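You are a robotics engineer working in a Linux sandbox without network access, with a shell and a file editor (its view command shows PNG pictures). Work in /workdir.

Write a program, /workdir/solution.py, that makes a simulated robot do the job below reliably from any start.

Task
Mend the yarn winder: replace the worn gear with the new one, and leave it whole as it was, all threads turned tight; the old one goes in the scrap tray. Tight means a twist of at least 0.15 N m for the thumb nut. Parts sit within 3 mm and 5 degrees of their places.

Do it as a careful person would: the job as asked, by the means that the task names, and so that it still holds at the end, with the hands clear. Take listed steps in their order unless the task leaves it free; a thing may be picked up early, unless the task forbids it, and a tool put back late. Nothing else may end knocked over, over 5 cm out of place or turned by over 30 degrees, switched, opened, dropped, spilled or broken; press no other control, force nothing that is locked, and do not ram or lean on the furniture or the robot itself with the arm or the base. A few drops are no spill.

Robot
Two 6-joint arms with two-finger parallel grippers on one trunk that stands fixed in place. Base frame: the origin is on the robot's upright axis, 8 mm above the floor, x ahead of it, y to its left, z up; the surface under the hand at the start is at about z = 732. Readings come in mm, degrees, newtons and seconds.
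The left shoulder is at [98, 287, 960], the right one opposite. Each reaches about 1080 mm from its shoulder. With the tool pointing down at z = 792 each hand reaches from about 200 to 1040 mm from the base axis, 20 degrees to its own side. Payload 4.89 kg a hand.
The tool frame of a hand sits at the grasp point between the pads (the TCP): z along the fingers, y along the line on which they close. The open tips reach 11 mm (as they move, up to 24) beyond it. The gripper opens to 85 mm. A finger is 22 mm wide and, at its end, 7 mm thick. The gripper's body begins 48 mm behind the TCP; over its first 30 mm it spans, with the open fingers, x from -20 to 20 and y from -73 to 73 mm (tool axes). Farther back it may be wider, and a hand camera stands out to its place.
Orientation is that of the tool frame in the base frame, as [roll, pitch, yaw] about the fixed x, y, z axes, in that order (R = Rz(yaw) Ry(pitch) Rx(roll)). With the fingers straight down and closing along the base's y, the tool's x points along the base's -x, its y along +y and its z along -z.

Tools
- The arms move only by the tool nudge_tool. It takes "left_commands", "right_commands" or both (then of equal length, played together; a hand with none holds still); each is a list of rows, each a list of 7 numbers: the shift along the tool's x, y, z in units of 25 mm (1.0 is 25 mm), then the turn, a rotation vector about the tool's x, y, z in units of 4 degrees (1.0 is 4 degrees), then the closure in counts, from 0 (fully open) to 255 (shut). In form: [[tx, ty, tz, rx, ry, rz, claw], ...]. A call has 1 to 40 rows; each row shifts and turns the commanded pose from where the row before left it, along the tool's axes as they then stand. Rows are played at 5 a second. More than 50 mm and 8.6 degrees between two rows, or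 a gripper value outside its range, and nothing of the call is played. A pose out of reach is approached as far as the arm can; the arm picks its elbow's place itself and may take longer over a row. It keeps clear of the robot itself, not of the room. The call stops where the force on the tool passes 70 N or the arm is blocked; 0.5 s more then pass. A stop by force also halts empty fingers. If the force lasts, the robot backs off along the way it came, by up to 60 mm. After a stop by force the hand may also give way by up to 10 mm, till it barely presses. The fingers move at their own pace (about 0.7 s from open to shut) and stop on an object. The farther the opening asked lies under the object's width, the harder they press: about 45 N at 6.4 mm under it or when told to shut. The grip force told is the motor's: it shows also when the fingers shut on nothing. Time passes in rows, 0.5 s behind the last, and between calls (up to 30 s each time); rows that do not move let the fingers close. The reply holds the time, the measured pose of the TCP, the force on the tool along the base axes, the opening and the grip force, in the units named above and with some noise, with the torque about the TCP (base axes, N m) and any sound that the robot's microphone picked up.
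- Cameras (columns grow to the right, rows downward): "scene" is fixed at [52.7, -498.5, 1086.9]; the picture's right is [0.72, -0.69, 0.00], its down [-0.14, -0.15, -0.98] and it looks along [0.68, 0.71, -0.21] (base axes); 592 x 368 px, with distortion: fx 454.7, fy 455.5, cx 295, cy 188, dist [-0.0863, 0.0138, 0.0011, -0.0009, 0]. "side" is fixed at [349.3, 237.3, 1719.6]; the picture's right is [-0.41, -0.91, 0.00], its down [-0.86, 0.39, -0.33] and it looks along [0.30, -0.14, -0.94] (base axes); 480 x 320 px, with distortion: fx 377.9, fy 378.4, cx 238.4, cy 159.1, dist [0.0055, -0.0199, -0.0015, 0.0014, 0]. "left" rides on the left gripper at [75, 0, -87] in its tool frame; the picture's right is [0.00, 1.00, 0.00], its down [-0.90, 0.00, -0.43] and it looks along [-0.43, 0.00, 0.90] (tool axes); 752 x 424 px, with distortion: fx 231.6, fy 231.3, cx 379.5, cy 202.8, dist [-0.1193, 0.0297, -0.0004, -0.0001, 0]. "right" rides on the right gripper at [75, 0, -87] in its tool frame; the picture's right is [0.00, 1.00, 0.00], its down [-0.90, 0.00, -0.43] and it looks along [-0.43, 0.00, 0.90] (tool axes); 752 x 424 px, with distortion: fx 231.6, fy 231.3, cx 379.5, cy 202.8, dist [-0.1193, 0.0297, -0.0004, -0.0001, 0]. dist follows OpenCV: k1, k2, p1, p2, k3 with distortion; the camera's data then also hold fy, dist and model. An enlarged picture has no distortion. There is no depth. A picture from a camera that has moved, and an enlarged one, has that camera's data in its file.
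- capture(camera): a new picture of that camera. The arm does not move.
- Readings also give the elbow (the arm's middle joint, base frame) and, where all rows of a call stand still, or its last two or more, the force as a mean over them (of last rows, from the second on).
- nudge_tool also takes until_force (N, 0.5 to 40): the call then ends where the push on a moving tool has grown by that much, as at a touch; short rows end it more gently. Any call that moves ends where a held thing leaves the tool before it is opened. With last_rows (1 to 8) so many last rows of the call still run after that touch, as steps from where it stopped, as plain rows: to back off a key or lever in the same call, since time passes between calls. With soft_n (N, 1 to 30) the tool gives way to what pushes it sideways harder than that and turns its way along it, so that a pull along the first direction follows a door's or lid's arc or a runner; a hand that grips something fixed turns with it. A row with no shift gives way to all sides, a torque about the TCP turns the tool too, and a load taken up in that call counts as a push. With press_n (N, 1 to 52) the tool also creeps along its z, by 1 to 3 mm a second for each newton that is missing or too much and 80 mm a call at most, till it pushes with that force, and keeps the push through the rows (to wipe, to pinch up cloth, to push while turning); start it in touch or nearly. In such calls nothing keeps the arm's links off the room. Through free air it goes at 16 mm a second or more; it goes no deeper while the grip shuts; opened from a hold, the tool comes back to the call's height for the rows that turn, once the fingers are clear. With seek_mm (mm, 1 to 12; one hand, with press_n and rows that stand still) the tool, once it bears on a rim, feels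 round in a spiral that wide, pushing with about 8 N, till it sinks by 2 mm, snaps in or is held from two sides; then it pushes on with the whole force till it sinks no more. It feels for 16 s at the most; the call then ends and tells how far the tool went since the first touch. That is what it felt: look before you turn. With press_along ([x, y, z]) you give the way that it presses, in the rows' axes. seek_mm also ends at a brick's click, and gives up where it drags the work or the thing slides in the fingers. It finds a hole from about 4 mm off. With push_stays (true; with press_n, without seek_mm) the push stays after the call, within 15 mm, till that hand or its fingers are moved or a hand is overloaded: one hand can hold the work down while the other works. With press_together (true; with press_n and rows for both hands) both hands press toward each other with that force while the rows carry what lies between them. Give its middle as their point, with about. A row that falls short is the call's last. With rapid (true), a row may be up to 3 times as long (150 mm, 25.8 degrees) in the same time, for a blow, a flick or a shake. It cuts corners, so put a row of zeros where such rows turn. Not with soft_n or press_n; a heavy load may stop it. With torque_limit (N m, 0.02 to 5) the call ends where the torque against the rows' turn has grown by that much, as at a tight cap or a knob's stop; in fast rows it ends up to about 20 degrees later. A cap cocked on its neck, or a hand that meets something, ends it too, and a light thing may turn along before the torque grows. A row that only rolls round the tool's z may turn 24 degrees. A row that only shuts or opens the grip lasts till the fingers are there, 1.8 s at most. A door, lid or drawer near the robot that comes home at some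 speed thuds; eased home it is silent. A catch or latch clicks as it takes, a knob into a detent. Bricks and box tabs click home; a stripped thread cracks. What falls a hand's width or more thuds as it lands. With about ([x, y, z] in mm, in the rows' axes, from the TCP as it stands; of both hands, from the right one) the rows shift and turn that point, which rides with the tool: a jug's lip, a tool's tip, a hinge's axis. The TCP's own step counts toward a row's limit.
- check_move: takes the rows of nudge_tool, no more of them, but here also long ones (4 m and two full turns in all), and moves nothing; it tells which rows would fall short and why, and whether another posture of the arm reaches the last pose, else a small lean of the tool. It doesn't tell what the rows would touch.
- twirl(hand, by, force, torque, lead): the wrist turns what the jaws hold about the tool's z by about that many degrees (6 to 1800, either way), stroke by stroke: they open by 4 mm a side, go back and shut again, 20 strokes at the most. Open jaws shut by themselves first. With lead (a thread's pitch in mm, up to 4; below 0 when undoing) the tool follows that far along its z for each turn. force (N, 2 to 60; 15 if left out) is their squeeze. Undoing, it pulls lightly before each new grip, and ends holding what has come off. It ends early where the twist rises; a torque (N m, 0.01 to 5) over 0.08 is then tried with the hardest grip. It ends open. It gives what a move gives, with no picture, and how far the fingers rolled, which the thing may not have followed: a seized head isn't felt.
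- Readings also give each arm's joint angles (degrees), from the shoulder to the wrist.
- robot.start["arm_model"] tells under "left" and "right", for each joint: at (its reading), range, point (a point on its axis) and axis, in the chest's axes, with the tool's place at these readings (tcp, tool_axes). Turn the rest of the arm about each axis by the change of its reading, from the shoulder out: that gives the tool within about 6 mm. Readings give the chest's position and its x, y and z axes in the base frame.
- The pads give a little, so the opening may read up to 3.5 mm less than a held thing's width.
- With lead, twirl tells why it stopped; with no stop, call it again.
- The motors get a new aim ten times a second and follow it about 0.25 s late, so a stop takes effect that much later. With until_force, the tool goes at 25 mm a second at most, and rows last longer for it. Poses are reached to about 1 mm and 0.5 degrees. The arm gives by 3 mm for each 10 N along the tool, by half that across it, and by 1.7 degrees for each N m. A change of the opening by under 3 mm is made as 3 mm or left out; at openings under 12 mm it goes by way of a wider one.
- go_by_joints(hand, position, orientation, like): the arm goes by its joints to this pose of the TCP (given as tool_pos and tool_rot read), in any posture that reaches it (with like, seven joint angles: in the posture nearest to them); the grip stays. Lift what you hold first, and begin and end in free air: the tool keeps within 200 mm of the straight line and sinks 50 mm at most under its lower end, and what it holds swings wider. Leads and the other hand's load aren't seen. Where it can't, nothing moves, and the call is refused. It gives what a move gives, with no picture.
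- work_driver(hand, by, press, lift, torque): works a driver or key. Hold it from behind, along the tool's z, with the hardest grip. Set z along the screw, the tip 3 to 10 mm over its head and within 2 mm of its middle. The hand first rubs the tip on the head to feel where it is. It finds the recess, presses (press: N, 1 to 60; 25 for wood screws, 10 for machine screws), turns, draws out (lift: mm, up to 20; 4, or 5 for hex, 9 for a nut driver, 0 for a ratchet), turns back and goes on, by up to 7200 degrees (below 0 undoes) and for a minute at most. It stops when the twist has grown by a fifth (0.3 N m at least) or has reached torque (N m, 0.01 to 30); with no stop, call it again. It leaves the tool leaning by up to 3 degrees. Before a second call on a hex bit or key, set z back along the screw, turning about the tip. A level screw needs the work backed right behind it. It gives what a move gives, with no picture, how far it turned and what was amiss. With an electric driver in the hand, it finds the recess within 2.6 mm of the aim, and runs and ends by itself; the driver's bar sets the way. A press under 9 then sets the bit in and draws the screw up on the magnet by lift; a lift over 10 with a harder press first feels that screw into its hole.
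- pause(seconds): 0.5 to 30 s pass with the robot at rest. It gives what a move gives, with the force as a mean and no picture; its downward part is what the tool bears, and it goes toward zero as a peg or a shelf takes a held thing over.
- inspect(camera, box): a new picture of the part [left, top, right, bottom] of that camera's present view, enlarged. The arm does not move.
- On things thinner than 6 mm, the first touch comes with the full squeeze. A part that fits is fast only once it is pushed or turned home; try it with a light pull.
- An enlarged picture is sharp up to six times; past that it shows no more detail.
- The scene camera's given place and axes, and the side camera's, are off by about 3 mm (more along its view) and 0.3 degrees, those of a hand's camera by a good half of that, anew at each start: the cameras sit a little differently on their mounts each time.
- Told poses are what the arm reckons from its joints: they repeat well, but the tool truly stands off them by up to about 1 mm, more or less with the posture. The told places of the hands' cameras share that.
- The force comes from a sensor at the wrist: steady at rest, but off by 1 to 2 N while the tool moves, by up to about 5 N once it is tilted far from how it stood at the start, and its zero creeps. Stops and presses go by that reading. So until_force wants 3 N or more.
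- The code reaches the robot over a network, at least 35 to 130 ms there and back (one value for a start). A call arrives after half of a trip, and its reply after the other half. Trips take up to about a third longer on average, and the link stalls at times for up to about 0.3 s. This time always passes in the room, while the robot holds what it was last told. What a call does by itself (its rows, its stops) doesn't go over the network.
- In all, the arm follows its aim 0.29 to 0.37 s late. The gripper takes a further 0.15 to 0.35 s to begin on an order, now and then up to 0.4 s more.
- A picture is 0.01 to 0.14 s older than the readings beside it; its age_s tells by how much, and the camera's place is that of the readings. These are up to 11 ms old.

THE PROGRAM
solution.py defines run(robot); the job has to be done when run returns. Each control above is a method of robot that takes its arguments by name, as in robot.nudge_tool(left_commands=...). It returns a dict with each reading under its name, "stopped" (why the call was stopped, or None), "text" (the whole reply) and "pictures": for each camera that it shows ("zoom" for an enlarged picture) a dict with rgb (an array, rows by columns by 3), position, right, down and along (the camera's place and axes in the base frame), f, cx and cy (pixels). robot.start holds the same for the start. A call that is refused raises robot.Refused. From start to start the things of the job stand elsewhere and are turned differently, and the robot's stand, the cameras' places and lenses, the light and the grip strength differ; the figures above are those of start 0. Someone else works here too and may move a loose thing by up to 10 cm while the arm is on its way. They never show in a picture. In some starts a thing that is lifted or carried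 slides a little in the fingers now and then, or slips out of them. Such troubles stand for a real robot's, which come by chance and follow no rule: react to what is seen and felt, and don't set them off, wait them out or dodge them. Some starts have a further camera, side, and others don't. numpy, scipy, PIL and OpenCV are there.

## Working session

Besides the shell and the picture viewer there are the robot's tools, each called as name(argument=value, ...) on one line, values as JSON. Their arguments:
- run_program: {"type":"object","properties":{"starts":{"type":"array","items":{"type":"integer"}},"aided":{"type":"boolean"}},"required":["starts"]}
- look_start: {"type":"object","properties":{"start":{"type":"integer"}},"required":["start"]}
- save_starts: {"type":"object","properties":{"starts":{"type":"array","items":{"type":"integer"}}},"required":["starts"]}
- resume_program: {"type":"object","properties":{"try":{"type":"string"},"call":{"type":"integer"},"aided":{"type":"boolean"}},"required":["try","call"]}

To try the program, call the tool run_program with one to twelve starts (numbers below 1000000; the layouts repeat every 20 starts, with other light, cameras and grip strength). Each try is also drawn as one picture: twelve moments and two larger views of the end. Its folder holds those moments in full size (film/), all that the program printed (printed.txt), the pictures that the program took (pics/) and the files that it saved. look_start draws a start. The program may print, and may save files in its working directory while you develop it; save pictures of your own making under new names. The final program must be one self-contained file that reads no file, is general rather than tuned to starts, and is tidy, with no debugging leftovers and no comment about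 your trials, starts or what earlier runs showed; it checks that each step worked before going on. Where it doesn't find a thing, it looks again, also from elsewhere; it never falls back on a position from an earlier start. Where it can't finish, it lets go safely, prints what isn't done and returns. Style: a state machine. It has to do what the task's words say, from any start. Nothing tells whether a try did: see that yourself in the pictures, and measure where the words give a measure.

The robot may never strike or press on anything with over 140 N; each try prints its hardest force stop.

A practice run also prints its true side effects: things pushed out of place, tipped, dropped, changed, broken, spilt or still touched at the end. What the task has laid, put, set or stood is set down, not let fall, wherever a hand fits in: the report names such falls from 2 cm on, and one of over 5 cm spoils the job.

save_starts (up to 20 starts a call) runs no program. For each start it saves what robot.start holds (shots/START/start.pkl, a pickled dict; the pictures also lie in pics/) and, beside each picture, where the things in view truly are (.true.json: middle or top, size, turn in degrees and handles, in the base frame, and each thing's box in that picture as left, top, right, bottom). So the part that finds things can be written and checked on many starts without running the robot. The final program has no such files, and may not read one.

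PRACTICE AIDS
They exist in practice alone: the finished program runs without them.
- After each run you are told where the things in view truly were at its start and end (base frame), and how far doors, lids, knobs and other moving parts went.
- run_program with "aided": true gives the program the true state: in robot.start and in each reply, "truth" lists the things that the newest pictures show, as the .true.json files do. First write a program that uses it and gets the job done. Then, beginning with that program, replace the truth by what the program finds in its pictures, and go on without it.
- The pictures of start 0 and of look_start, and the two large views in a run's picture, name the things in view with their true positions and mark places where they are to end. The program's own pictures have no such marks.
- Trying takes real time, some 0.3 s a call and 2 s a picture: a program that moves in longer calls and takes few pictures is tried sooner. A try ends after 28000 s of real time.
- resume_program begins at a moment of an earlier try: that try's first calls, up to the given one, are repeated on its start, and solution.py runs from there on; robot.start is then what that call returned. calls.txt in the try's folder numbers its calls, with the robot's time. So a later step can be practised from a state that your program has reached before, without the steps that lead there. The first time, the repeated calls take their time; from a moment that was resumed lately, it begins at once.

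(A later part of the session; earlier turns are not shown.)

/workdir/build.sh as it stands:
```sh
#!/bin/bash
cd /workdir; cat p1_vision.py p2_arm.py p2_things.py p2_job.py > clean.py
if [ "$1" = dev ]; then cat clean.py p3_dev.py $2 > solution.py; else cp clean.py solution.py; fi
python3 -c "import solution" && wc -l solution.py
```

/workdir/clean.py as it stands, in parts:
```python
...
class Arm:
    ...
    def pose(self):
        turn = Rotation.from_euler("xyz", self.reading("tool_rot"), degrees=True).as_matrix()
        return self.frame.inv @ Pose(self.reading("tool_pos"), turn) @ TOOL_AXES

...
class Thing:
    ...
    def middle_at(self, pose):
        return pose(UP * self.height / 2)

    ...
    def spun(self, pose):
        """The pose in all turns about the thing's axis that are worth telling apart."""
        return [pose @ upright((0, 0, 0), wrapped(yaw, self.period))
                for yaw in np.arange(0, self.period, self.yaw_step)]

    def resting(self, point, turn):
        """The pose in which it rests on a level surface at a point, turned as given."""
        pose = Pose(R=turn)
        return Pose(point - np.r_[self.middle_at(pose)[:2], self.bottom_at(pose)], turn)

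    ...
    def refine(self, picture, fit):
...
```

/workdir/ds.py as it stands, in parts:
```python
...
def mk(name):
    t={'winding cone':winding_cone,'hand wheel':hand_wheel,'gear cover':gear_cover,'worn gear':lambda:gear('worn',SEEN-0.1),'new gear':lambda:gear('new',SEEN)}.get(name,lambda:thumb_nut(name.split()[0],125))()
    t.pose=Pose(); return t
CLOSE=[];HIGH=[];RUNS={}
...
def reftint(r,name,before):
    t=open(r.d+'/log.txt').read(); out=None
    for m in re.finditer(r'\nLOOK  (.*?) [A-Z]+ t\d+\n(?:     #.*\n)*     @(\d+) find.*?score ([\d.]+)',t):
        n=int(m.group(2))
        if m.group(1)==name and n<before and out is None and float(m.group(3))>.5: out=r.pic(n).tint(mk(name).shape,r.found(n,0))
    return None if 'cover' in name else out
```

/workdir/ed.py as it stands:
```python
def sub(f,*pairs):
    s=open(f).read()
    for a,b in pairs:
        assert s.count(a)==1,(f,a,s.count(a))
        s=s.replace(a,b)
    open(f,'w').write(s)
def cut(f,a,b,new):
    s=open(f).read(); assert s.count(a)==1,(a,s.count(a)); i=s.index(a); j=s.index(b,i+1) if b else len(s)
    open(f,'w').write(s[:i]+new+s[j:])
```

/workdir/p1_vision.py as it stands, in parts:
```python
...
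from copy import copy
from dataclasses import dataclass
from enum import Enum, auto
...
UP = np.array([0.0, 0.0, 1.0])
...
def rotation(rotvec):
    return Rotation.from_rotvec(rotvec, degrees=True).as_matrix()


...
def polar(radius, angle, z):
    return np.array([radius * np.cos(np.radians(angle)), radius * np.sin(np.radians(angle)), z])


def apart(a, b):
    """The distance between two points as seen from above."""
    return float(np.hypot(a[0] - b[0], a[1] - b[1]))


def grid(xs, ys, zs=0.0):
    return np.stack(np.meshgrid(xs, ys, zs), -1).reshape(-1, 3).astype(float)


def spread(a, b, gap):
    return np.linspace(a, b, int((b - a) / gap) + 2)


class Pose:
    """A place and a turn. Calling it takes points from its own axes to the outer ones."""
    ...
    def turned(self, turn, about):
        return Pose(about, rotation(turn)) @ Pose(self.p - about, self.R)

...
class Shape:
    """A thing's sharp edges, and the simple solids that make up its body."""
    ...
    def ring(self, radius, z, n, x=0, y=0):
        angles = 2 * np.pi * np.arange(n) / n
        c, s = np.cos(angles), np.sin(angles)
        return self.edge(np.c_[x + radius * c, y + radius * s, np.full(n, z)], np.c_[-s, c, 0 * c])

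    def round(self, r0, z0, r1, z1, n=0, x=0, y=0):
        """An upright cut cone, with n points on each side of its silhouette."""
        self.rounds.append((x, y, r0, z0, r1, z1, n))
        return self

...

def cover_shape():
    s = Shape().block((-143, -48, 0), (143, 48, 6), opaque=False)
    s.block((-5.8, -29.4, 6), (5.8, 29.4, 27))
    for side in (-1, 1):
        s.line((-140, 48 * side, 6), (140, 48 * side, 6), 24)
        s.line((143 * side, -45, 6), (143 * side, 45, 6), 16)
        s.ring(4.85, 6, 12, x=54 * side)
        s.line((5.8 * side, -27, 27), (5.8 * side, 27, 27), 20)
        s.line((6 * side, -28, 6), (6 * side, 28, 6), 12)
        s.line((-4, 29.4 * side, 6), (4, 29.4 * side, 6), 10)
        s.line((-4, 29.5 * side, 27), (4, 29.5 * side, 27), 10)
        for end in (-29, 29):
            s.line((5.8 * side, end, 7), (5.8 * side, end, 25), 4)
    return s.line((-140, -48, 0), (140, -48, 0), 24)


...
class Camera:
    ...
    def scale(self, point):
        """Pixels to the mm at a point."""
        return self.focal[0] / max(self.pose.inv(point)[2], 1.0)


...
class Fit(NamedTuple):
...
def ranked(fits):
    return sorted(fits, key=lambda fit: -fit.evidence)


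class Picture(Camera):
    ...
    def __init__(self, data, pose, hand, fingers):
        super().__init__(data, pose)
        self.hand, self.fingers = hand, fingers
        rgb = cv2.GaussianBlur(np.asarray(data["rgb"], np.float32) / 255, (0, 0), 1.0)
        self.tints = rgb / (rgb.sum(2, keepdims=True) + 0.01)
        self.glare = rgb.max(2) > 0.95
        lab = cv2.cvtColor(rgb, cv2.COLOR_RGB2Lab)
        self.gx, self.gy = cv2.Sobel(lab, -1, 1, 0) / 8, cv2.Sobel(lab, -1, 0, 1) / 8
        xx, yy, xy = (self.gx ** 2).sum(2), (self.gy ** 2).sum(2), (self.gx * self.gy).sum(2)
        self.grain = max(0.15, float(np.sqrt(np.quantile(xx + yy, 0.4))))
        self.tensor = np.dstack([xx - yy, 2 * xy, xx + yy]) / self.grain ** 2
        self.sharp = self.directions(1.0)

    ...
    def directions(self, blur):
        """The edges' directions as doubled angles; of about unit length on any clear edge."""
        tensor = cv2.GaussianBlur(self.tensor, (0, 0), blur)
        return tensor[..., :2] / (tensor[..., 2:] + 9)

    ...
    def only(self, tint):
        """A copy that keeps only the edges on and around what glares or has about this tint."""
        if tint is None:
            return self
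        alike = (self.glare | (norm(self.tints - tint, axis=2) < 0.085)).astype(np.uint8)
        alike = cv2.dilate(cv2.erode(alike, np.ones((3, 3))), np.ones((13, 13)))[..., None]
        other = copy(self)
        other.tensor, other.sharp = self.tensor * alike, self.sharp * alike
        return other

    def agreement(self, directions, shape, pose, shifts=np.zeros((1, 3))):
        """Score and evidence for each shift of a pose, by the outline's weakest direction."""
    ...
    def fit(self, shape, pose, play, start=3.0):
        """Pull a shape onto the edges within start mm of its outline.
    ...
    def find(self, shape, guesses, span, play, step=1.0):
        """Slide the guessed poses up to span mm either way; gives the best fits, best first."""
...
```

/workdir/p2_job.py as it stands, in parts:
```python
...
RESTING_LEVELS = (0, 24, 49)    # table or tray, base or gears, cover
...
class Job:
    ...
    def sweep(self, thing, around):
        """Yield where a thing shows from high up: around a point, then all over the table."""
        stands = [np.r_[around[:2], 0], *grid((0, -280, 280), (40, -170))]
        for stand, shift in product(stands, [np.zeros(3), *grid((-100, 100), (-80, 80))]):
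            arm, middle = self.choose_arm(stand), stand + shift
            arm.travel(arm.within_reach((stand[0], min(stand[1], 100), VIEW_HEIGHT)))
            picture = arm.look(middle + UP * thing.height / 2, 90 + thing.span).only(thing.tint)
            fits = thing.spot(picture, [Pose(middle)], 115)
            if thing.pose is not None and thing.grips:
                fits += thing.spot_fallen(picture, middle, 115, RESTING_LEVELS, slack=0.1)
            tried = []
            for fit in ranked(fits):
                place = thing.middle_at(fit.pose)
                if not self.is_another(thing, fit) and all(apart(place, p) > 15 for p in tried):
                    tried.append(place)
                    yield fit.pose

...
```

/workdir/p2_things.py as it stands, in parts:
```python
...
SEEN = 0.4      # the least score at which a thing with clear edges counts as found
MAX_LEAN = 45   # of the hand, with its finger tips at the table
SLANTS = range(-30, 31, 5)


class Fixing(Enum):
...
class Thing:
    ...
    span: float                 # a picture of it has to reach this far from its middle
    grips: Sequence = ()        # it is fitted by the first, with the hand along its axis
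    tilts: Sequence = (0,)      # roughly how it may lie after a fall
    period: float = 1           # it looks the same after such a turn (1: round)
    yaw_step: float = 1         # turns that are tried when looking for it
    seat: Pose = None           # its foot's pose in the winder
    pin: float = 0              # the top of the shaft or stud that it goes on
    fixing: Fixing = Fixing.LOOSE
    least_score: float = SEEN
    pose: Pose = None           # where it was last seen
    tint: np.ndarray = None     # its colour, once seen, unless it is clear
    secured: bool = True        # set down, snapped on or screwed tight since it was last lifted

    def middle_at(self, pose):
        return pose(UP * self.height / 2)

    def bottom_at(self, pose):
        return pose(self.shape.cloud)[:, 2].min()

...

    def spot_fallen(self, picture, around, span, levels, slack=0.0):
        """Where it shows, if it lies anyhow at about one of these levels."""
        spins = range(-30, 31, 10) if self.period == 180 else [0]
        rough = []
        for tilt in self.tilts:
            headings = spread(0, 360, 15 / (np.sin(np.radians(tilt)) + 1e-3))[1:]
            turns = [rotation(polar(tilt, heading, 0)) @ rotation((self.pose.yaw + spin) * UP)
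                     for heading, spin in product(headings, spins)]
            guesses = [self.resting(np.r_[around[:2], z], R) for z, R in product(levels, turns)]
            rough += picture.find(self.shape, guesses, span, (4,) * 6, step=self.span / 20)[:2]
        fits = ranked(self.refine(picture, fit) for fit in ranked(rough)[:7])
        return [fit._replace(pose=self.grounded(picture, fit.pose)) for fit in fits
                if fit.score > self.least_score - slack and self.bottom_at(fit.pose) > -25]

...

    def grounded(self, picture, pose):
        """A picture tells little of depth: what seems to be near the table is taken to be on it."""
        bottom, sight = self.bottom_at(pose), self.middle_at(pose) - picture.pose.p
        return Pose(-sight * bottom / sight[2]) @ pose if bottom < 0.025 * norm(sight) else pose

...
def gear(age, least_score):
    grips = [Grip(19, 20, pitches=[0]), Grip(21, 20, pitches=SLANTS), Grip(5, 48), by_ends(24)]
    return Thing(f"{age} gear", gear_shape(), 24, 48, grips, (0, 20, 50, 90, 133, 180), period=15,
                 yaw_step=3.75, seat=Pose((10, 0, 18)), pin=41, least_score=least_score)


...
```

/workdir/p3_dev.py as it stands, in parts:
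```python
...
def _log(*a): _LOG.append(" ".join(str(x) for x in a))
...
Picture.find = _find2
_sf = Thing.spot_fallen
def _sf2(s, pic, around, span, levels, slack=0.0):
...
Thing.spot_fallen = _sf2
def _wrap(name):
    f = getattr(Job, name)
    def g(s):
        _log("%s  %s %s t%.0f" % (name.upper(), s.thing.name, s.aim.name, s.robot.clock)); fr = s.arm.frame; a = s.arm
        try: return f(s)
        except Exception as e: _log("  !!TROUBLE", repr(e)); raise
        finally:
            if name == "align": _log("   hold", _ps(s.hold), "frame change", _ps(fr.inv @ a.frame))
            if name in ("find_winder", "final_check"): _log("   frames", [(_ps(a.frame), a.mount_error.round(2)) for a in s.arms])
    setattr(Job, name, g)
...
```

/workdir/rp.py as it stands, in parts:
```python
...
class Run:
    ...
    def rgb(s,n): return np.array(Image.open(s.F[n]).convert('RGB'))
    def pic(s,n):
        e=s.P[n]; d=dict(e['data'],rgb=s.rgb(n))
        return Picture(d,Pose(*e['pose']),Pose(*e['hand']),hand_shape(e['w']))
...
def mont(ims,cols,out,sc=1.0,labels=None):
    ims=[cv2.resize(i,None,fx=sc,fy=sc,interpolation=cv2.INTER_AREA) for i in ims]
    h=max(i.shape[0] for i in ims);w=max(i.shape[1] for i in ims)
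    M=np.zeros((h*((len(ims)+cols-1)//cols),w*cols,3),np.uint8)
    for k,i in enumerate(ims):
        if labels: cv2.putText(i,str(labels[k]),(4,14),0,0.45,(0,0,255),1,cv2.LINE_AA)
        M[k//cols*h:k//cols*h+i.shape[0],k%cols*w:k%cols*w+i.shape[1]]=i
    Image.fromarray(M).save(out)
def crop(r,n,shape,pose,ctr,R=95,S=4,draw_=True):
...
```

View /workdir/pics/v.png

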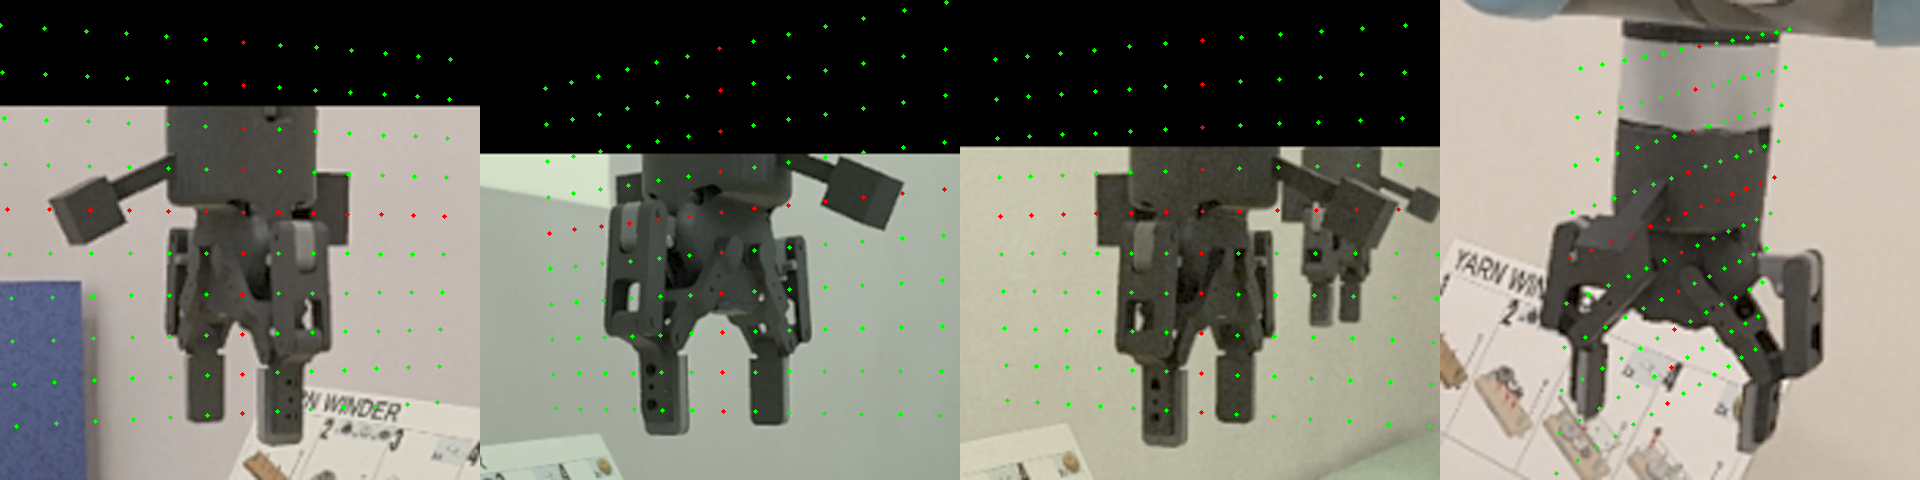

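```bash
cd /workdir && sed -i 's/float(m.group(3))>.5/float(m.group(3))>.3/' ds.py && python3 - <<'E'
from ds import *
ims=[]
for s,n,p in (('107',204,(284.6,-4.2,15.4)),('113',203,(275.2,14.1,15.1)),('115',278,(286,-4.9,14.7))):
    r=Run('019_start'+s); pic=r.pic(n); ti=reftint(r,'worn gear',n); im=r.rgb(n)
    m=np.abs(pic.only(ti).tensor[...,2])>0
    im2=im.copy(); im2[~m]//=3
    ims+= [im2[:416]]
    print(ti, pic.scale(np.array(p)), pic.grain)
    ims+=[crop(r,n,None,None,p,52,4,False)]
M=[np.hstack(ims[i:i+2]) for i in (0,2,4)]
mont(M,1,'pics/v.png',0.8)
E
```

```text
[0.49131325 0.3665179  0.13313934] 1.5098005092298905 0.3606506288051605
[0.51516664 0.40076965 0.07565792] 1.1998302546162012 0.19600805640220642
[0.4955021  0.3897944  0.10557573] 1.5361563935506883 0.26901775598526
```

View /workdir/pics/v.png

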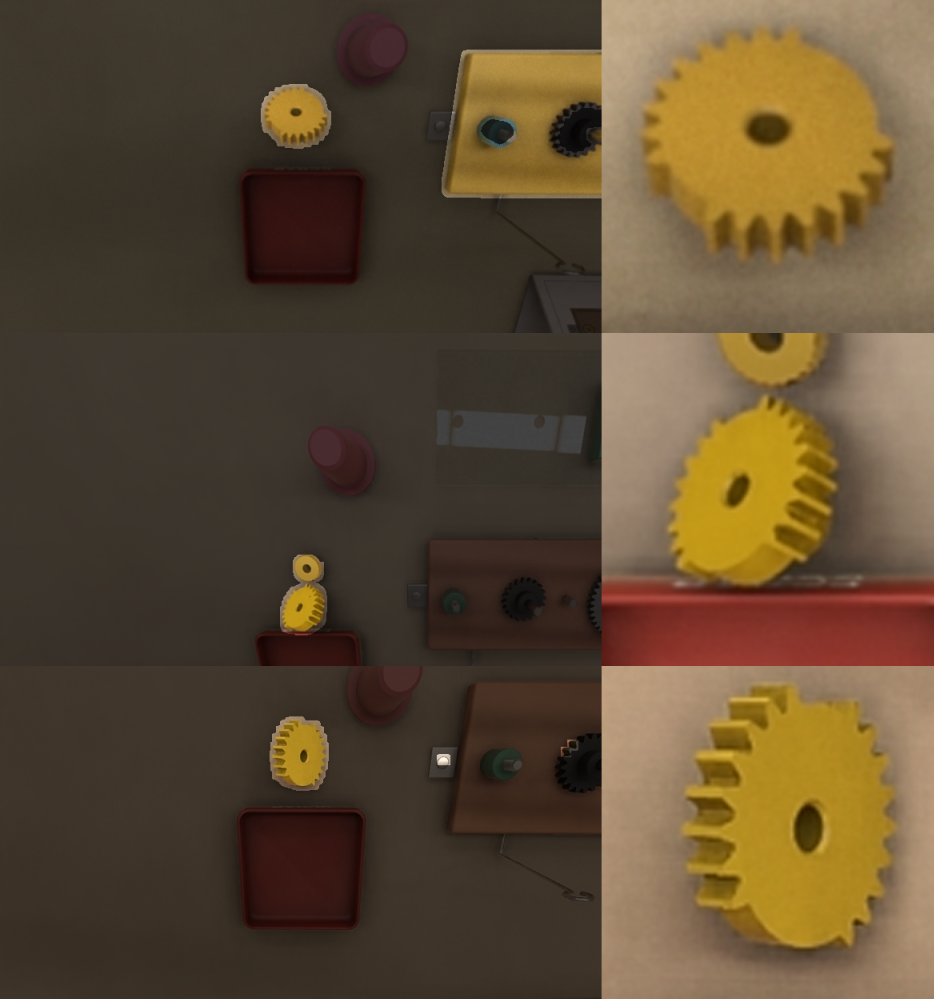

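```bash
cd /workdir && export OMP_NUM_THREADS=1 OPENBLAS_NUM_THREADS=1 && cat > g12.py <<'E'
from ds import *
from multiprocessing import Pool
cv2.setNumThreads(1)
C=[('019_start107',204,(284.6,-4.2,15.4)),('019_start113',203,(275.2,14.1,15.1)),('019_start115',278,(286,-4.9,14.7))]
C+=[(a,-1,p) for a,_,p in C]
def one(c):
    d,n,p=c; p=np.array(p); r=Run(d); n=max(r.P) if n<0 else n; th=mk('worn gear'); pic=r.pic(n).only(reftint(r,'worn gear',n))
    scale=pic.scale(p); out='%s/%d scale %.1f\n'%(d,n,scale)
    for step in (2.4,):
      D=pic.directions(0.6*step*scale); sh=grid(*[spread(-12,12,step)]*2)
      for tilt in th.tilts:
        H=spread(0,360,15/(np.sin(np.radians(tilt))+1e-3))[1:]
        G=[th.resting(p*(1,1,0),rotation(polar(tilt,h,0))) for h in H]
        M=np.array([pic.agreement(D,th.shape,q,sh) for q in G])
        k,j=np.unravel_index(M[:,1].argmax(),M[:,1].shape)
        f0=Fit(Pose(sh[j])@G[k],0,0); f1=pic.fit(th.shape,f0.pose,(4,)*6,start=2+step)
        a,b=th.refine(pic,f0),th.refine(pic,f1)
        out+='  t%d coarse s%.2f e%.1f | fit t%.0f s%.2f | refined direct t%.0f s%.2f d%.0f, after fit t%.0f s%.2f d%.0f\n'%(tilt,M[k,0,j],M[k,1,j],f1.pose.tilt,f1.score,a.pose.tilt,a.score,apart(th.middle_at(a.pose),p),b.pose.tilt,b.score,apart(th.middle_at(b.pose),p))
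    return out
with Pool(2) as P: print(''.join(P.map(one,C,1)))
E
python3 g12.py
```

```text
019_start107/204 scale 1.5
  t0 coarse s0.04 e0.7 | fit t1 s0.03 | refined direct t18 s0.13 d15, after fit t18 s0.13 d15
  t20 coarse s0.10 e1.5 | fit t19 s0.06 | refined direct t18 s0.13 d14, after fit t18 s0.13 d14
  t50 coarse s0.08 e1.3 | fit t50 s0.08 | refined direct t61 s0.15 d3, after fit t61 s0.15 d3
  t90 coarse s0.13 e1.4 | fit t91 s0.10 | refined direct t87 s0.13 d12, after fit t87 s0.14 d12
  t133 coarse s0.06 e0.8 | fit t132 s0.03 | refined direct t136 s0.07 d15, after fit t136 s0.08 d15
  t180 coarse s0.03 e0.4 | fit t179 s-0.03 | refined direct t169 s0.05 d17, after fit t165 s0.05 d14
019_start113/203 scale 1.2
  t0 coarse s0.09 e1.4 | fit t1 s0.05 | refined direct t13 s0.13 d10, after fit t13 s0.13 d10
  t20 coarse s0.13 e2.1 | fit t20 s0.01 | refined direct t33 s0.15 d11, after fit t30 s0.14 d7
  t50 coarse s0.09 e1.4 | fit t52 s0.06 | refined direct t35 s0.16 d8, after fit t40 s0.15 d8
  t90 coarse s0.19 e1.9 | fit t88 s0.09 | refined direct t82 s0.13 d14, after fit t83 s0.12 d3
  t133 coarse s0.11 e1.5 | fit t132 s0.09 | refined direct t128 s0.13 d23, after fit t118 s0.13 d14
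  t180 coarse s0.02 e0.3 | fit t180 s0.02 | refined direct t158 s0.11 d8, after fit t158 s0.11 d8
019_start115/278 scale 1.5
  t0 coarse s0.04 e0.6 | fit t2 s-0.00 | refined direct t9 s0.08 d18, after fit t12 s0.06 d22
  t20 coarse s0.11 e1.8 | fit t20 s0.08 | refined direct t26 s0.11 d12, after fit t25 s0.11 d13
  t50 coarse s0.07 e1.1 | fit t52 s0.01 | refined direct t50 s0.10 d8, after fit t50 s0.10 d9
  t90 coarse s0.10 e1.0 | fit t90 s0.00 | refined direct t102 s0.11 d8, after fit t103 s0.15 d9
  t133 coarse s0.07 e1.0 | fit t134 s0.10 | refined direct t140 s0.09 d14, after fit t140 s0.09 d14
  t180 coarse s0.03 e0.4 | fit t180 s0.02 | refined direct t167 s0.02 d18, after fit t164 s0.03 d24
019_start107/269 scale 3.2
  t0 coarse s0.07 e1.1 | fit t1 s0.06 | refined direct t17 s0.14 d7, after fit t17 s0.14 d7
  t20 coarse s0.09 e1.3 | fit t19 s0.03 | refined direct t6 s0.11 d11, after fit t5 s0.10 d12
  t50 coarse s0.08 e1.2 | fit t48 s0.07 | refined direct t40 s0.15 d12, after fit t47 s0.09 d8
  t90 coarse s0.05 e0.6 | fit t90 s0.02 | refined direct t101 s0.14 d13, after fit t102 s0.15 d13
  t133 coarse s0.08 e1.0 | fit t135 s-0.01 | refined direct t123 s0.12 d14, after fit t125 s0.15 d14
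  t180 coarse s0.03 e0.4 | fit t179 s0.02 | refined direct t160 s0.15 d7, after fit t166 s0.12 d10
019_start113/250 scale 3.1
  t0 coarse s0.10 e1.5 | fit t5 s0.10 | refined direct t14 s0.14 d9, after fit t10 s0.14 d7
  t20 coarse s0.09 e1.5 | fit t21 s0.09 | refined direct t27 s0.15 d14, after fit t33 s0.14 d15
  t50 coarse s0.08 e1.3 | fit t49 s0.10 | refined direct t67 s0.11 d4, after fit t44 s0.14 d5
  t90 coarse s0.06 e0.8 | fit t91 s0.07 | refined direct t83 s0.14 d16, after fit t81 s0.13 d17
  t133 coarse s0.06 e0.8 | fit t134 s-0.05 | refined direct t126 s0.10 d4, after fit t128 s0.09 d1
  t180 coarse s0.01 e0.1 | fit t180 s0.01 | refined direct t162 s0.07 d21, after fit t172 s0.03 d21
019_start115/337 scale 3.2
  t0 coarse s0.04 e0.7 | fit t0 s0.02 | refined direct t18 s0.08 d11, after fit t16 s0.05 d10
  t20 coarse s0.07 e1.2 | fit t21 s-0.00 | refined direct t29 s0.12 d10, after fit t33 s0.11 d14
  t50 coarse s0.10 e1.6 | fit t47 s0.07 | refined direct t33 s0.12 d10, after fit t48 s0.10 d9
  t90 coarse s0.06 e0.9 | fit t90 s0.04 | refined direct t88 s0.09 d16, after fit t91 s0.07 d17
  t133 coarse s0.09 e1.3 | fit t131 s0.05 | refined direct t125 s0.09 d11, after fit t127 s0.10 d12
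  t180 coarse s0.02 e0.2 | fit t180 s-0.03 | refined direct t163 s0.13 d6, after fit t162 s0.11 d5
```

```bash
cd /workdir && export OMP_NUM_THREADS=1 OPENBLAS_NUM_THREADS=1 && cat > g13.py <<'E'
from ds import *
from multiprocessing import Pool
cv2.setNumThreads(1)
C=[('019_start107',204,(284.6,-4.2,15.4)),('019_start113',203,(275.2,14.1,15.1)),('019_start115',278,(286,-4.9,14.7))]
C+=[(a,-1,p) for a,_,p in C]
C=[(*c,'worn gear',133) for c in C]+[('017_start'+s,n,p,name,t) for s,n,name,p,t in CLOSE if t>3 and name.endswith('gear')]
def soft(pic,s):
    o=copy(pic); o.gx,o.gy=(cv2.GaussianBlur(g,(0,0),s)*s**0.5 for g in (pic.gx,pic.gy))
    xx,yy,xy=(o.gx**2).sum(2),(o.gy**2).sum(2),(o.gx*o.gy).sum(2)
    o.tensor=np.dstack([xx-yy,2*xy,xx+yy])/o.grain**2*(pic.tensor[...,2:]>0); o.sharp=o.directions(1.0); return o
R=23
S=Shape().round(R,0,R,10,3).ring(R,0,48).ring(R,10,48).ring(4.3,0,16).round(10,10,10,24,4).ring(10,24,24).ring(4.3,24,16)
def one(c):
    d,n,p,name,T=c; p=np.array(p); r=Run(d); n=max(r.P) if n<0 else n; th=mk(name); pic=r.pic(n).only(reftint(r,name,n))
    scale=pic.scale(p); out='%s/%d %s %d scale %.1f'%(d[-3:],n,name[:4],T,scale); sp=soft(pic,1.5*scale); F=[]
    for tilt in th.tilts:
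        H=spread(0,360,15/(np.sin(np.radians(tilt))+1e-3))[1:]
        G=[th.resting(p*(1,1,0)+(5,5,max(0,p[2]-18)),rotation(polar(tilt,h,0))) for h in H]
        F+=sp.find(S,G,20,(4,)*6,2.4)[:2]
    for f in ranked(F)[:3]:
        a=pic.find(th.shape,th.spun(f.pose),2,(4,)*6)[0]
        out+=' | t%.0f s%.2f d%.0f > t%.0f s%.2f'%(f.pose.tilt,f.score,apart(th.middle_at(f.pose),p),a.pose.tilt,a.score)
    return out
with Pool(2) as P: print('\n'.join(P.map(one,C,1)))
E
python3 g13.py
```

```text
107/204 worn 133 scale 1.5 | t133 s0.76 d2 > t133 s0.20 | t133 s0.71 d4 > t133 s0.13 | t20 s0.55 d7 > t22 s0.07
113/203 worn 133 scale 1.2 | t130 s0.80 d1 > t130 s0.18 | t132 s0.67 d0 > t130 s0.02 | t22 s0.53 d4 > t19 s-0.03
115/278 worn 133 scale 1.5 | t131 s0.63 d4 > t133 s0.16 | t20 s0.54 d7 > t22 s0.09 | t19 s0.52 d7 > t18 s0.07
107/269 worn 133 scale 3.2 | t132 s0.65 d1 > t133 s0.43 | t133 s0.46 d4 > t132 s0.01 | t50 s0.34 d6 > t51 s-0.02
113/250 worn 133 scale 3.1 | t20 s0.46 d4 > t22 s-0.04 | t133 s0.53 d0 > t133 s0.17 | t179 s0.51 d5 > t177 s0.09
115/337 worn 133 scale 3.2 | t133 s0.53 d4 > t133 s0.41 | t133 s0.52 d3 > t133 s0.41 | t20 s0.35 d5 > t20 s0.05
111/180 new  174 scale 4.2 | t132 s0.42 d2 > t134 s0.09 | t49 s0.36 d11 > t49 s0.03 | t50 s0.33 d10 > t49 s0.05
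111/182 new  174 scale 4.2 | t132 s0.44 d7 > t131 s0.23 | t133 s0.42 d6 > t132 s0.23 | t180 s0.37 d2 > t174 s0.85
112/163 worn 180 scale 4.3 | t178 s0.58 d2 > t180 s0.54 | t133 s0.54 d9 > t137 s0.28 | t135 s0.53 d6 > t136 s0.20
112/165 worn 180 scale 4.3 | t179 s0.52 d2 > t180 s0.53 | t134 s0.50 d7 > t133 s0.22 | t135 s0.47 d5 > t134 s0.15
113/150 worn 133 scale 4.1 | t133 s0.42 d3 > t133 s0.45 | t133 s0.38 d2 > t133 s0.44 | t179 s0.32 d8 > t179 s0.10
113/152 worn 133 scale 4.1 | t133 s0.38 d2 > t133 s0.44 | t133 s0.39 d2 > t133 s0.45 | t88 s0.32 d4 > t90 s0.04
115/153 worn 54 scale 4.3 | t23 s0.35 d3 > t27 s0.14 | t49 s0.36 d6 > t54 s0.24 | t49 s0.35 d6 > t52 s0.25
115/155 worn 54 scale 4.2 | t57 s0.29 d3 > t57 s0.28 | t21 s0.22 d1 > t20 s0.11 | t52 s0.17 d4 > t51 s0.04
115/176 new  133 scale 4.2 | t134 s0.55 d2 > t133 s0.61 | t90 s0.43 d8 > t90 s0.05 | t18 s0.35 d6 > t20 s0.07
116/169 new  20 scale 4.2 | t18 s0.64 d0 > t20 s0.82 | t20 s0.54 d1 > t20 s0.41 | t2 s0.36 d3 > t4 s0.22
116/171 new  20 scale 4.2 | t20 s0.51 d1 > t20 s0.73 | t21 s0.42 d2 > t18 s0.20 | t134 s0.41 d3 > t132 s0.16
117/171 worn 103 scale 4.4 | t134 s0.20 d16 > t133 s0.01 | t90 s0.16 d15 > t91 s0.05 | t50 s0.13 d19 > t51 s0.05
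117/173 worn 103 scale 4.3 | t89 s0.24 d4 > t87 s0.04 | t50 s0.17 d7 > t50 s0.07 | t50 s0.17 d5 > t51 s0.07
```

```bash
cd /workdir && export OMP_NUM_THREADS=1 OPENBLAS_NUM_THREADS=1 && python3 - <<'E'
from ed import *
sub('p1_vision.py',
("from dataclasses import dataclass","from dataclasses import dataclass, replace"),
("def cover_shape():",'''def toothless_gear_shape():
    s = Shape().round(23, 0, 23, 10, 3).ring(23, 0, 48).ring(23, 10, 48).ring(4.3, 0, 16)
    return s.round(10, 10, 10, 24, 4).ring(10, 24, 24).ring(4.3, 24, 16)


def cover_shape():'''),
('''        self.gx, self.gy = cv2.Sobel(lab, -1, 1, 0) / 8, cv2.Sobel(lab, -1, 0, 1) / 8
        xx, yy, xy = (self.gx ** 2).sum(2), (self.gy ** 2).sum(2), (self.gx * self.gy).sum(2)
        self.grain = max(0.15, float(np.sqrt(np.quantile(xx + yy, 0.4))))
        self.tensor''','''        gx, gy = cv2.Sobel(lab, -1, 1, 0) / 8, cv2.Sobel(lab, -1, 0, 1) / 8
        self.grain = max(0.15, float(np.sqrt(np.quantile((gx * gx + gy * gy).sum(2), 0.4))))
        self.take_gradients(gx, gy)

    def take_gradients(self, gx, gy):
        self.gx, self.gy = gx, gy
        xx, yy, xy = (gx * gx).sum(2), (gy * gy).sum(2), (gx * gy).sum(2)
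        self.tensor'''),
('''        other.tensor, other.sharp = self.tensor * alike, self.sharp * alike
        return other
''','''        other.take_gradients(self.gx * alike, self.gy * alike)
        return other

    def softened(self, blur):
        other, gain = copy(self), float(np.sqrt(blur))
        other.take_gradients(*(gain * cv2.GaussianBlur(g, (0, 0), blur) for g in (self.gx, self.gy)))
        return other
'''))
sub('p2_things.py',
("    least_score: float = SEEN\n","    least_score: float = SEEN\n    toothless: Shape = None     # what a blurred picture shows of a gear\n"),
("pin=41, least_score=least_score)","pin=41, least_score=least_score,\n                 toothless=toothless_gear_shape())"))
cut('p2_things.py',"    def spot_fallen","    def grounded",'''    def glimpse_fallen(self, picture, around, span, levels):
        """Where it may lie. Teeth are blurred away: they mislead until a pose is nearly right."""
        if self.toothless:
            disc = replace(self, shape=self.toothless, toothless=None, least_score=SEEN)
            return disc.glimpse_fallen(picture.softened(2 * picture.scale(around)), around, span, levels)
        return self.likely(picture, self.tumbled(picture, around, span, levels), slack=0.1)

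    def spot_fallen(self, picture, around, span, levels):
        """Where it shows in a near picture, however it lies."""
        fits = self.tumbled(picture, around, span, levels)
        if self.toothless:
            fits += self.glimpse_fallen(picture, around, span, levels)
        return self.likely(picture, [picture.find(self.shape, self.spun(fit.pose), 2, FREE)[0]
                                     for fit in fits])

    def tumbled(self, picture, around, span, levels):
        """The best fits among all the ways in which it can lie at about one of these levels."""
        spins = range(-30, 31, 10) if self.period == 180 else [0]
        rough = []
        for tilt in self.tilts:
            headings = spread(0, 360, 15 / (np.sin(np.radians(tilt)) + 1e-3))[1:]
            turns = [rotation(polar(tilt, heading, 0)) @ rotation((self.pose.yaw + spin) * UP)
                     for heading, spin in product(headings, spins)]
            guesses = [self.resting(np.r_[around[:2], z], R) for z, R in product(levels, turns)]
            rough += picture.find(self.shape, guesses, span, FREE, step=self.span / 20)[:2]
        return [self.refine(picture, fit) for fit in ranked(rough)[:7]]

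    def refine(self, picture, fit):
        for angle, step in ((10, 2), (4, 1)):
            middle = self.middle_at(fit.pose)
            depth = 0.025 * step * (middle - picture.pose.p)
            guesses = [Pose(k * depth) @ fit.pose.turned(turn, middle)
                       for k, turn in product((-1, 0, 1), grid(*[(-angle, 0, angle)] * 3))]
            fit = picture.find(self.shape, guesses, 3 * step, FREE, step)[0]
        return fit

    def likely(self, picture, fits, slack=0.0):
        return [fit._replace(pose=self.grounded(picture, fit.pose)) for fit in ranked(fits)
                if fit.score > self.least_score - slack and self.bottom_at(fit.pose) > -25]

''')
sub('p2_things.py',("SLANTS = range(-30, 31, 5)\n","SLANTS = range(-30, 31, 5)\nFREE = (4,) * 6  # the play of a fit that may shift and turn every way\n"))
sub('p2_job.py',("thing.spot_fallen(picture, middle, 115, RESTING_LEVELS, slack=0.1)","thing.glimpse_fallen(picture, middle, 115, RESTING_LEVELS)"))
cut('p3_dev.py',"_sf = Thing.spot_fallen","def _wrap",'''def _wrapf(name):
    f = getattr(Thing, name)
    def g(s, pic, around, span, levels):
        if _QUIET[0]: return f(s, pic, around, span, levels)
        t = _tm.process_time(); _QUIET[0] = 1
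        try: r = f(s, pic, around, span, levels)
        finally: _QUIET[0] = 0
        _PICS[pic.n]["fallen"] = dict(name=s.name, around=np.array(around), span=span, levels=list(levels), yaw=s.pose.yaw, fits=[(q.pose.p, q.pose.R, q.score) for q in r])
        _log("     @%d fallen span%d cpu%.1f" % (pic.n, span, _tm.process_time() - t), *["[%s tilt %.0f s%.2f e%.1f]" % (" ".join("%.0f" % x for x in s.middle_at(q.pose)), q.pose.tilt, q.score, q.evidence) for q in r[:4]])
        return r
    setattr(Thing, name, g)
_wrapf("spot_fallen"); _wrapf("glimpse_fallen")
''')
E
./build.sh dev p4_drop.py
cat > g14.py <<'E'
from ds import *
import time
from multiprocessing import Pool
cv2.setNumThreads(1)
C=[('019_start107',204,(284.6,-4.2,15.4)),('019_start113',203,(275.2,14.1,15.1)),('019_start115',278,(286,-4.9,14.7))]
C+=[(a,-1,p) for a,_,p in C]
C=[(*c,'worn gear',133) for c in C]+[('018_start106',156,(182.4,56.1,15),'worn gear',133),('018_start109',180,(24.4,-89.1,15.6),'new gear',133)]
C+=[('017_start'+s,n,p,name,t) for s,n,name,p,t in CLOSE if t>3 and name.endswith('gear')]
C+=[('017_start'+s,n,tr[1],name,tr[2]) for s,n,name,at,yaw,tr in HIGH if tr and name.endswith('gear') and np.abs(tr[1]-at)[:2].max()<115]
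def one(c):
    d,n,p,name,T=c; p=np.array(p); r=Run(d); n=max(r.P) if n<0 else n; th=mk(name); pic=r.pic(n).only(reftint(r,name,n)); th.least_score=.2
    scale=pic.scale(p); out='%s/%d %s %d scale %.1f'%(d[-3:],n,name[:4],T,scale); t=time.process_time()
    if scale<2:
        e=r.P[n]; at=(e['fallen']['around'] if 'fallen' in e else e['high'][1])*(1,1,0); F=th.glimpse_fallen(pic,at,115,RESTING_LEVELS)
    else: F=th.spot_fallen(pic,p+(5,-6,0),20,np.unique(np.maximum(max(0,p[2]-18)+np.array([-12,0,12]),0)))
    L=[]
    for f in F:
        if all(apart(th.middle_at(f.pose),th.middle_at(g.pose))>15 or (scale>2 and abs(f.pose.tilt-g.pose.tilt)>10) for g in L): L.append(f)
    for f in L[:3]: out+=' | t%.0f s%.2f d%.0f'%(f.pose.tilt,f.score,apart(th.middle_at(f.pose),p))
    return out+'  cpu%.0f'%(time.process_time()-t)
with Pool(2) as P: print('\n'.join(P.map(one,C,1)))
E
python3 g14.py
```

```text
1658 solution.py
107/204 worn 133 scale 1.5 | t128 s0.84 d2  cpu20
113/203 worn 133 scale 1.2 | t131 s0.82 d2  cpu16
115/278 worn 133 scale 1.5 | t165 s0.76 d4  cpu15
107/269 worn 133 scale 3.2 | t133 s0.42 d1  cpu18
113/250 worn 133 scale 3.1 | t129 s0.37 d1  cpu18
115/337 worn 133 scale 3.2 | t133 s0.39 d2  cpu17
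106/156 worn 133 scale 1.4 | t146 s0.80 d2  cpu15
109/180 new  133 scale 1.5 | t163 s0.74 d96 | t169 s0.58 d91  cpu24
111/180 new  174 scale 4.2 | t174 s0.90 d1 | t6 s0.56 d2 | t16 s0.27 d2  cpu17
111/182 new  174 scale 4.2 | t174 s0.85 d1 | t6 s0.53 d2 | t139 s0.26 d9  cpu16
112/163 worn 180 scale 4.3 | t180 s0.54 d1 | t146 s0.36 d5 | t18 s0.24 d2  cpu18
112/165 worn 180 scale 4.3 | t180 s0.53 d0 | t134 s0.32 d2 | t166 s0.25 d2  cpu16
113/150 worn 133 scale 4.1 | t133 s0.45 d1  cpu17
113/152 worn 133 scale 4.1 | t133 s0.45 d2 | t47 s0.21 d8  cpu17
115/153 worn 54 scale 4.3 | t54 s0.44 d2 | t41 s0.26 d1  cpu19
115/155 worn 54 scale 4.2 | t60 s0.34 d2  cpu18
115/176 new  133 scale 4.2 | t133 s0.61 d1 | t47 s0.35 d9  cpu18
116/169 new  20 scale 4.2 | t20 s0.83 d0 | t160 s0.72 d4 | t31 s0.29 d6  cpu19
116/171 new  20 scale 4.2 | t20 s0.73 d1 | t160 s0.69 d4  cpu19
117/171 worn 103 scale 4.4 | t102 s0.49 d1  cpu16
117/173 worn 103 scale 4.3 | t103 s0.31 d1 | t121 s0.24 d6  cpu18
111/177 new  174 scale 1.5  cpu23
112/160 worn 180 scale 1.4 | t169 s0.91 d2  cpu15
112/181 new  0 scale 1.4 | t3 s0.80 d2 | t172 s0.77 d100  cpu23
114/149 worn 0 scale 1.5 | t8 s0.87 d4  cpu20
115/150 worn 54 scale 1.5 | t48 s0.70 d2 | t25 s0.39 d73  cpu16
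115/173 new  133 scale 1.3 | t6 s0.60 d169 | t148 s0.48 d26  cpu24
116/142 worn 0 scale 1.5 | t1 s0.90 d3  cpu23
116/166 new  20 scale 1.5 | t20 s0.81 d5  cpu22
117/168 worn 103 scale 1.5 | t137 s0.58 d133 | t32 s0.32 d126 | t68 s0.31 d7  cpu22
117/186 new  0 scale 1.4 | t4 s0.80 d1 | t12 s0.55 d140  cpu22
```

```bash
cd /workdir && export OMP_NUM_THREADS=1 OPENBLAS_NUM_THREADS=1 && python3 - <<'E'
from ed import *
cut('p2_things.py',"    def glimpse_fallen","    def tumbled",'''    def glimpse_fallen(self, picture, around, span, levels):
        """Where it may lie after a fall, as far as a picture from high up can tell."""
        return self.likely(picture, self.tumbled(picture, around, span, levels), slack=0.1)

    def spot_fallen(self, picture, around, span, levels):
        """Where it shows in a near picture, however it lies."""
        fits = self.tumbled(picture, around, span, levels)
        fits = [picture.find(self.shape, self.spun(fit.pose), 2, FREE)[0] for fit in fits]
        return self.likely(picture, fits)

''')
sub('p2_things.py',("        return [self.refine(picture, fit) for fit in ranked(rough)[:7]]\n",'''        fits = [self.refine(picture, fit) for fit in ranked(rough)[:7]]
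        if self.toothless:  # teeth mislead until a pose is nearly right, so blur them away, too
            disc = replace(self, shape=self.toothless, toothless=None)
            soft = picture.softened(min(2 * picture.scale(around), 12))
            fits += [fit for fit in disc.tumbled(soft, around, span, levels) if fit.score > SEEN]
        return fits
'''))
sub('p1_vision.py',('''        other, gain = copy(self), float(np.sqrt(blur))
        other.take_gradients(*(gain * cv2.GaussianBlur(g, (0, 0), blur) for g in (self.gx, self.gy)))
''','''        other, gain = copy(self), float(np.sqrt(blur))
        other.take_gradients(gain * cv2.GaussianBlur(self.gx, (0, 0), blur),
                             gain * cv2.GaussianBlur(self.gy, (0, 0), blur))
'''))
E
./build.sh dev p4_drop.py; awk 'length>100{print FILENAME": "FNR": "length}' clean.py
l=$(grep -n "DROP at" runs/019_start115/log.txt | sed -n 2p | cut -d: -f1); tail -n +$l runs/019_start115/log.txt | grep -v "^     #" | head -64 | cut -c1-150
```

```text
1659 solution.py
  DROP at row 6 lean False
  !!TROUBLE Trouble('drop')
RECOVER  right thumb nut ASIDE t202
SEARCH  right thumb nut ASIDE t205
     @74 find pts219 g1 span115 cpu0.3 (183.9 -29.6 -0.0|0.0 0.0 0.0) score 0.76 other 0.00
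     @74 fallen span115 cpu35.0 [184 -30 9 tilt 4 s0.76 e7.8] [184 -27 11 tilt 29 s0.71 e7.1] [184 -29 10 tilt 18 s0.65 e6.9] [185 -37 38 tilt 24 s0.6
LOOK  right thumb nut ASIDE t208
     @76 fallen span20 cpu7.4 [185 -31 9 tilt 10 s0.61 e6.1] [185 -32 9 tilt 12 s0.61 e6.1] [185 -31 9 tilt 9 s0.60 e6.0] [185 -31 9 tilt 9 s0.59 e5.9
GRASP  right thumb nut ASIDE t241
     @79 find pts219 g1 span3 cpu0.0 (182.5 -33.0 1.5|-5.5 7.7 65.5) score 0.01 other 0.00
  !!TROUBLE Trouble('it is no longer between the fingers')
RECOVER  right thumb nut ASIDE t256
LET_GO  right thumb nut ASIDE t257
LOOK  right thumb nut ASIDE t258
     @83 fallen span20 cpu7.6
SEARCH  right thumb nut ASIDE t263
     @85 find pts219 g1 span115 cpu0.2 (157.0 -18.9 -0.0|0.0 0.0 0.0) score 0.00 other 0.00
     @85 fallen span115 cpu17.7 [-76 -19 39 tilt 152 s0.31 e3.8] [-77 -18 34 tilt 172 s0.32 e3.7] [-72 -15 37 tilt 29 s0.23 e2.4] [-79 -22 33 tilt 18 
LOOK  right thumb nut ASIDE t274
     @87 fallen span20 cpu8.1
SEARCH  right thumb nut ASIDE t296
     @89 find pts219 g1 span115 cpu0.1 (184.4 -29.2 -0.0|0.0 0.0 0.0) score 0.74 other 0.00
     @89 fallen span115 cpu14.5 [185 -29 9 tilt 173 s0.72 e8.9] [185 -30 9 tilt 6 s0.73 e7.6] [184 -29 10 tilt 22 s0.72 e7.4] [184 -29 10 tilt 18 s0.7
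LOOK  right thumb nut ASIDE t308
     @91 fallen span20 cpu6.6 [185 -28 8 tilt 179 s0.56 e6.8] [185 -28 8 tilt 180 s0.56 e6.8] [185 -32 9 tilt 12 s0.60 e6.0] [185 -31 9 tilt 11 s0.59 
GRASP  right thumb nut ASIDE t326
     @94 find pts219 g1 span3 cpu0.0 (185.7 -30.5 16.2|179.2 -0.0 40.0) score 0.01 other 0.00
  !!TROUBLE Trouble('it is no longer between the fingers')
RECOVER  right thumb nut ASIDE t340
LET_GO  right thumb nut ASIDE t342
SEARCH  right thumb nut ASIDE t343
     @98 find pts219 g1 span115 cpu0.3 (-3.6 6.1 -0.0|0.0 0.0 0.0) score 0.04 other 0.00
     @98 fallen span115 cpu33.1 [-75 -18 38 tilt 153 s0.30 e3.5] [-74 -18 38 tilt 153 s0.29 e3.5] [-77 -18 33 tilt 172 s0.28 e3.4] [-68 -20 53 tilt 39
LOOK  right thumb nut ASIDE t346
     @100 fallen span20 cpu7.1
SEARCH  right thumb nut ASIDE t380
     @102 find pts219 g1 span115 cpu0.2 (184.3 -29.8 -0.0|0.0 0.0 0.0) score 0.75 other 0.02
     @102 fallen span115 cpu15.5 [185 -30 10 tilt 172 s0.69 e8.6] [184 -30 8 tilt 1 s0.75 e7.6] [185 -31 12 tilt 158 s0.60 e7.3] [183 -29 10 tilt 21 s
LOOK  right thumb nut ASIDE t390
     @104 fallen span20 cpu7.3
SEARCH  right thumb nut ASIDE t411
     @106 find pts219 g1 span115 cpu0.3 (-65.0 -28.9 -0.0|0.0 0.0 0.0) score 0.11 other 0.07
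     @106 fallen span115 cpu35.1 [-125 0 52 tilt 23 s0.58 e6.1] [-64 -25 12 tilt 155 s0.33 e3.9] [-65 -29 10 tilt 170 s0.27 e3.6] [-62 -28 32 tilt 169
LOOK  right thumb nut ASIDE t422
     @108 fallen span20 cpu6.9
SEARCH  right thumb nut ASIDE t457
     @110 find pts219 g1 span115 cpu0.3 (-144.2 3.9 -0.0|0.0 0.0 0.0) score 0.58 other 0.14
     @110 fallen span115 cpu37.2 [-146 4 12 tilt 154 s0.66 e8.0] [-146 6 10 tilt 24 s0.77 e7.7] [-140 4 26 tilt 21 s0.75 e7.7] [-141 5 22 tilt 21 s0.7
LOOK  right thumb nut ASIDE t468
     @113 fallen span20 cpu7.6
SEARCH  right thumb nut ASIDE t506
     @115 find pts219 g1 span115 cpu0.2 (184.7 -28.2 0.0|0.0 0.0 0.0) score 0.68 other 0.00
     @115 fallen span115 cpu18.3 [187 -28 11 tilt 162 s0.62 e7.4] [175 -30 30 tilt 164 s0.62 e7.3] [170 -27 35 tilt 21 s0.67 e7.0] [176 -27 21 tilt 16
LOOK  right thumb nut ASIDE t516
     @117 fallen span20 cpu8.0 [185 -27 8 tilt 179 s0.58 e6.9] [185 -27 8 tilt 179 s0.57 e6.9] [185 -30 9 tilt 10 s0.58 e5.8] [185 -30 9 tilt 9 s0.56 
GRASP  right thumb nut ASIDE t539
     @120 find pts219 g1 span3 cpu0.0 (186.1 -28.7 16.3|179.4 -0.0 137.3) score 0.53 other 0.00
DRAW_OFF  right thumb nut ASIDE t561
CARRY  right thumb nut ASIDE t563
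ALIGN  right thumb nut ASIDE t573
     @128 find pts219 g45 span8 cpu0.4 (205.2 -135.5 56.9|-162.8 -2.8 -6.3) score 0.53 other 0.00
     @128 find pts219 g1 span2 cpu0.0 (205.2 -135.5 56.5|-162.9 -2.8 -6.2) score 0.52 other 0.00
   hold (-0.1 -0.3 -10.3|-179.9 0.0 -94.6) frame change (0.0 0.0 0.0|0.0 0.0 0.0)
SET_DOWN  right thumb nut ASIDE t579
```

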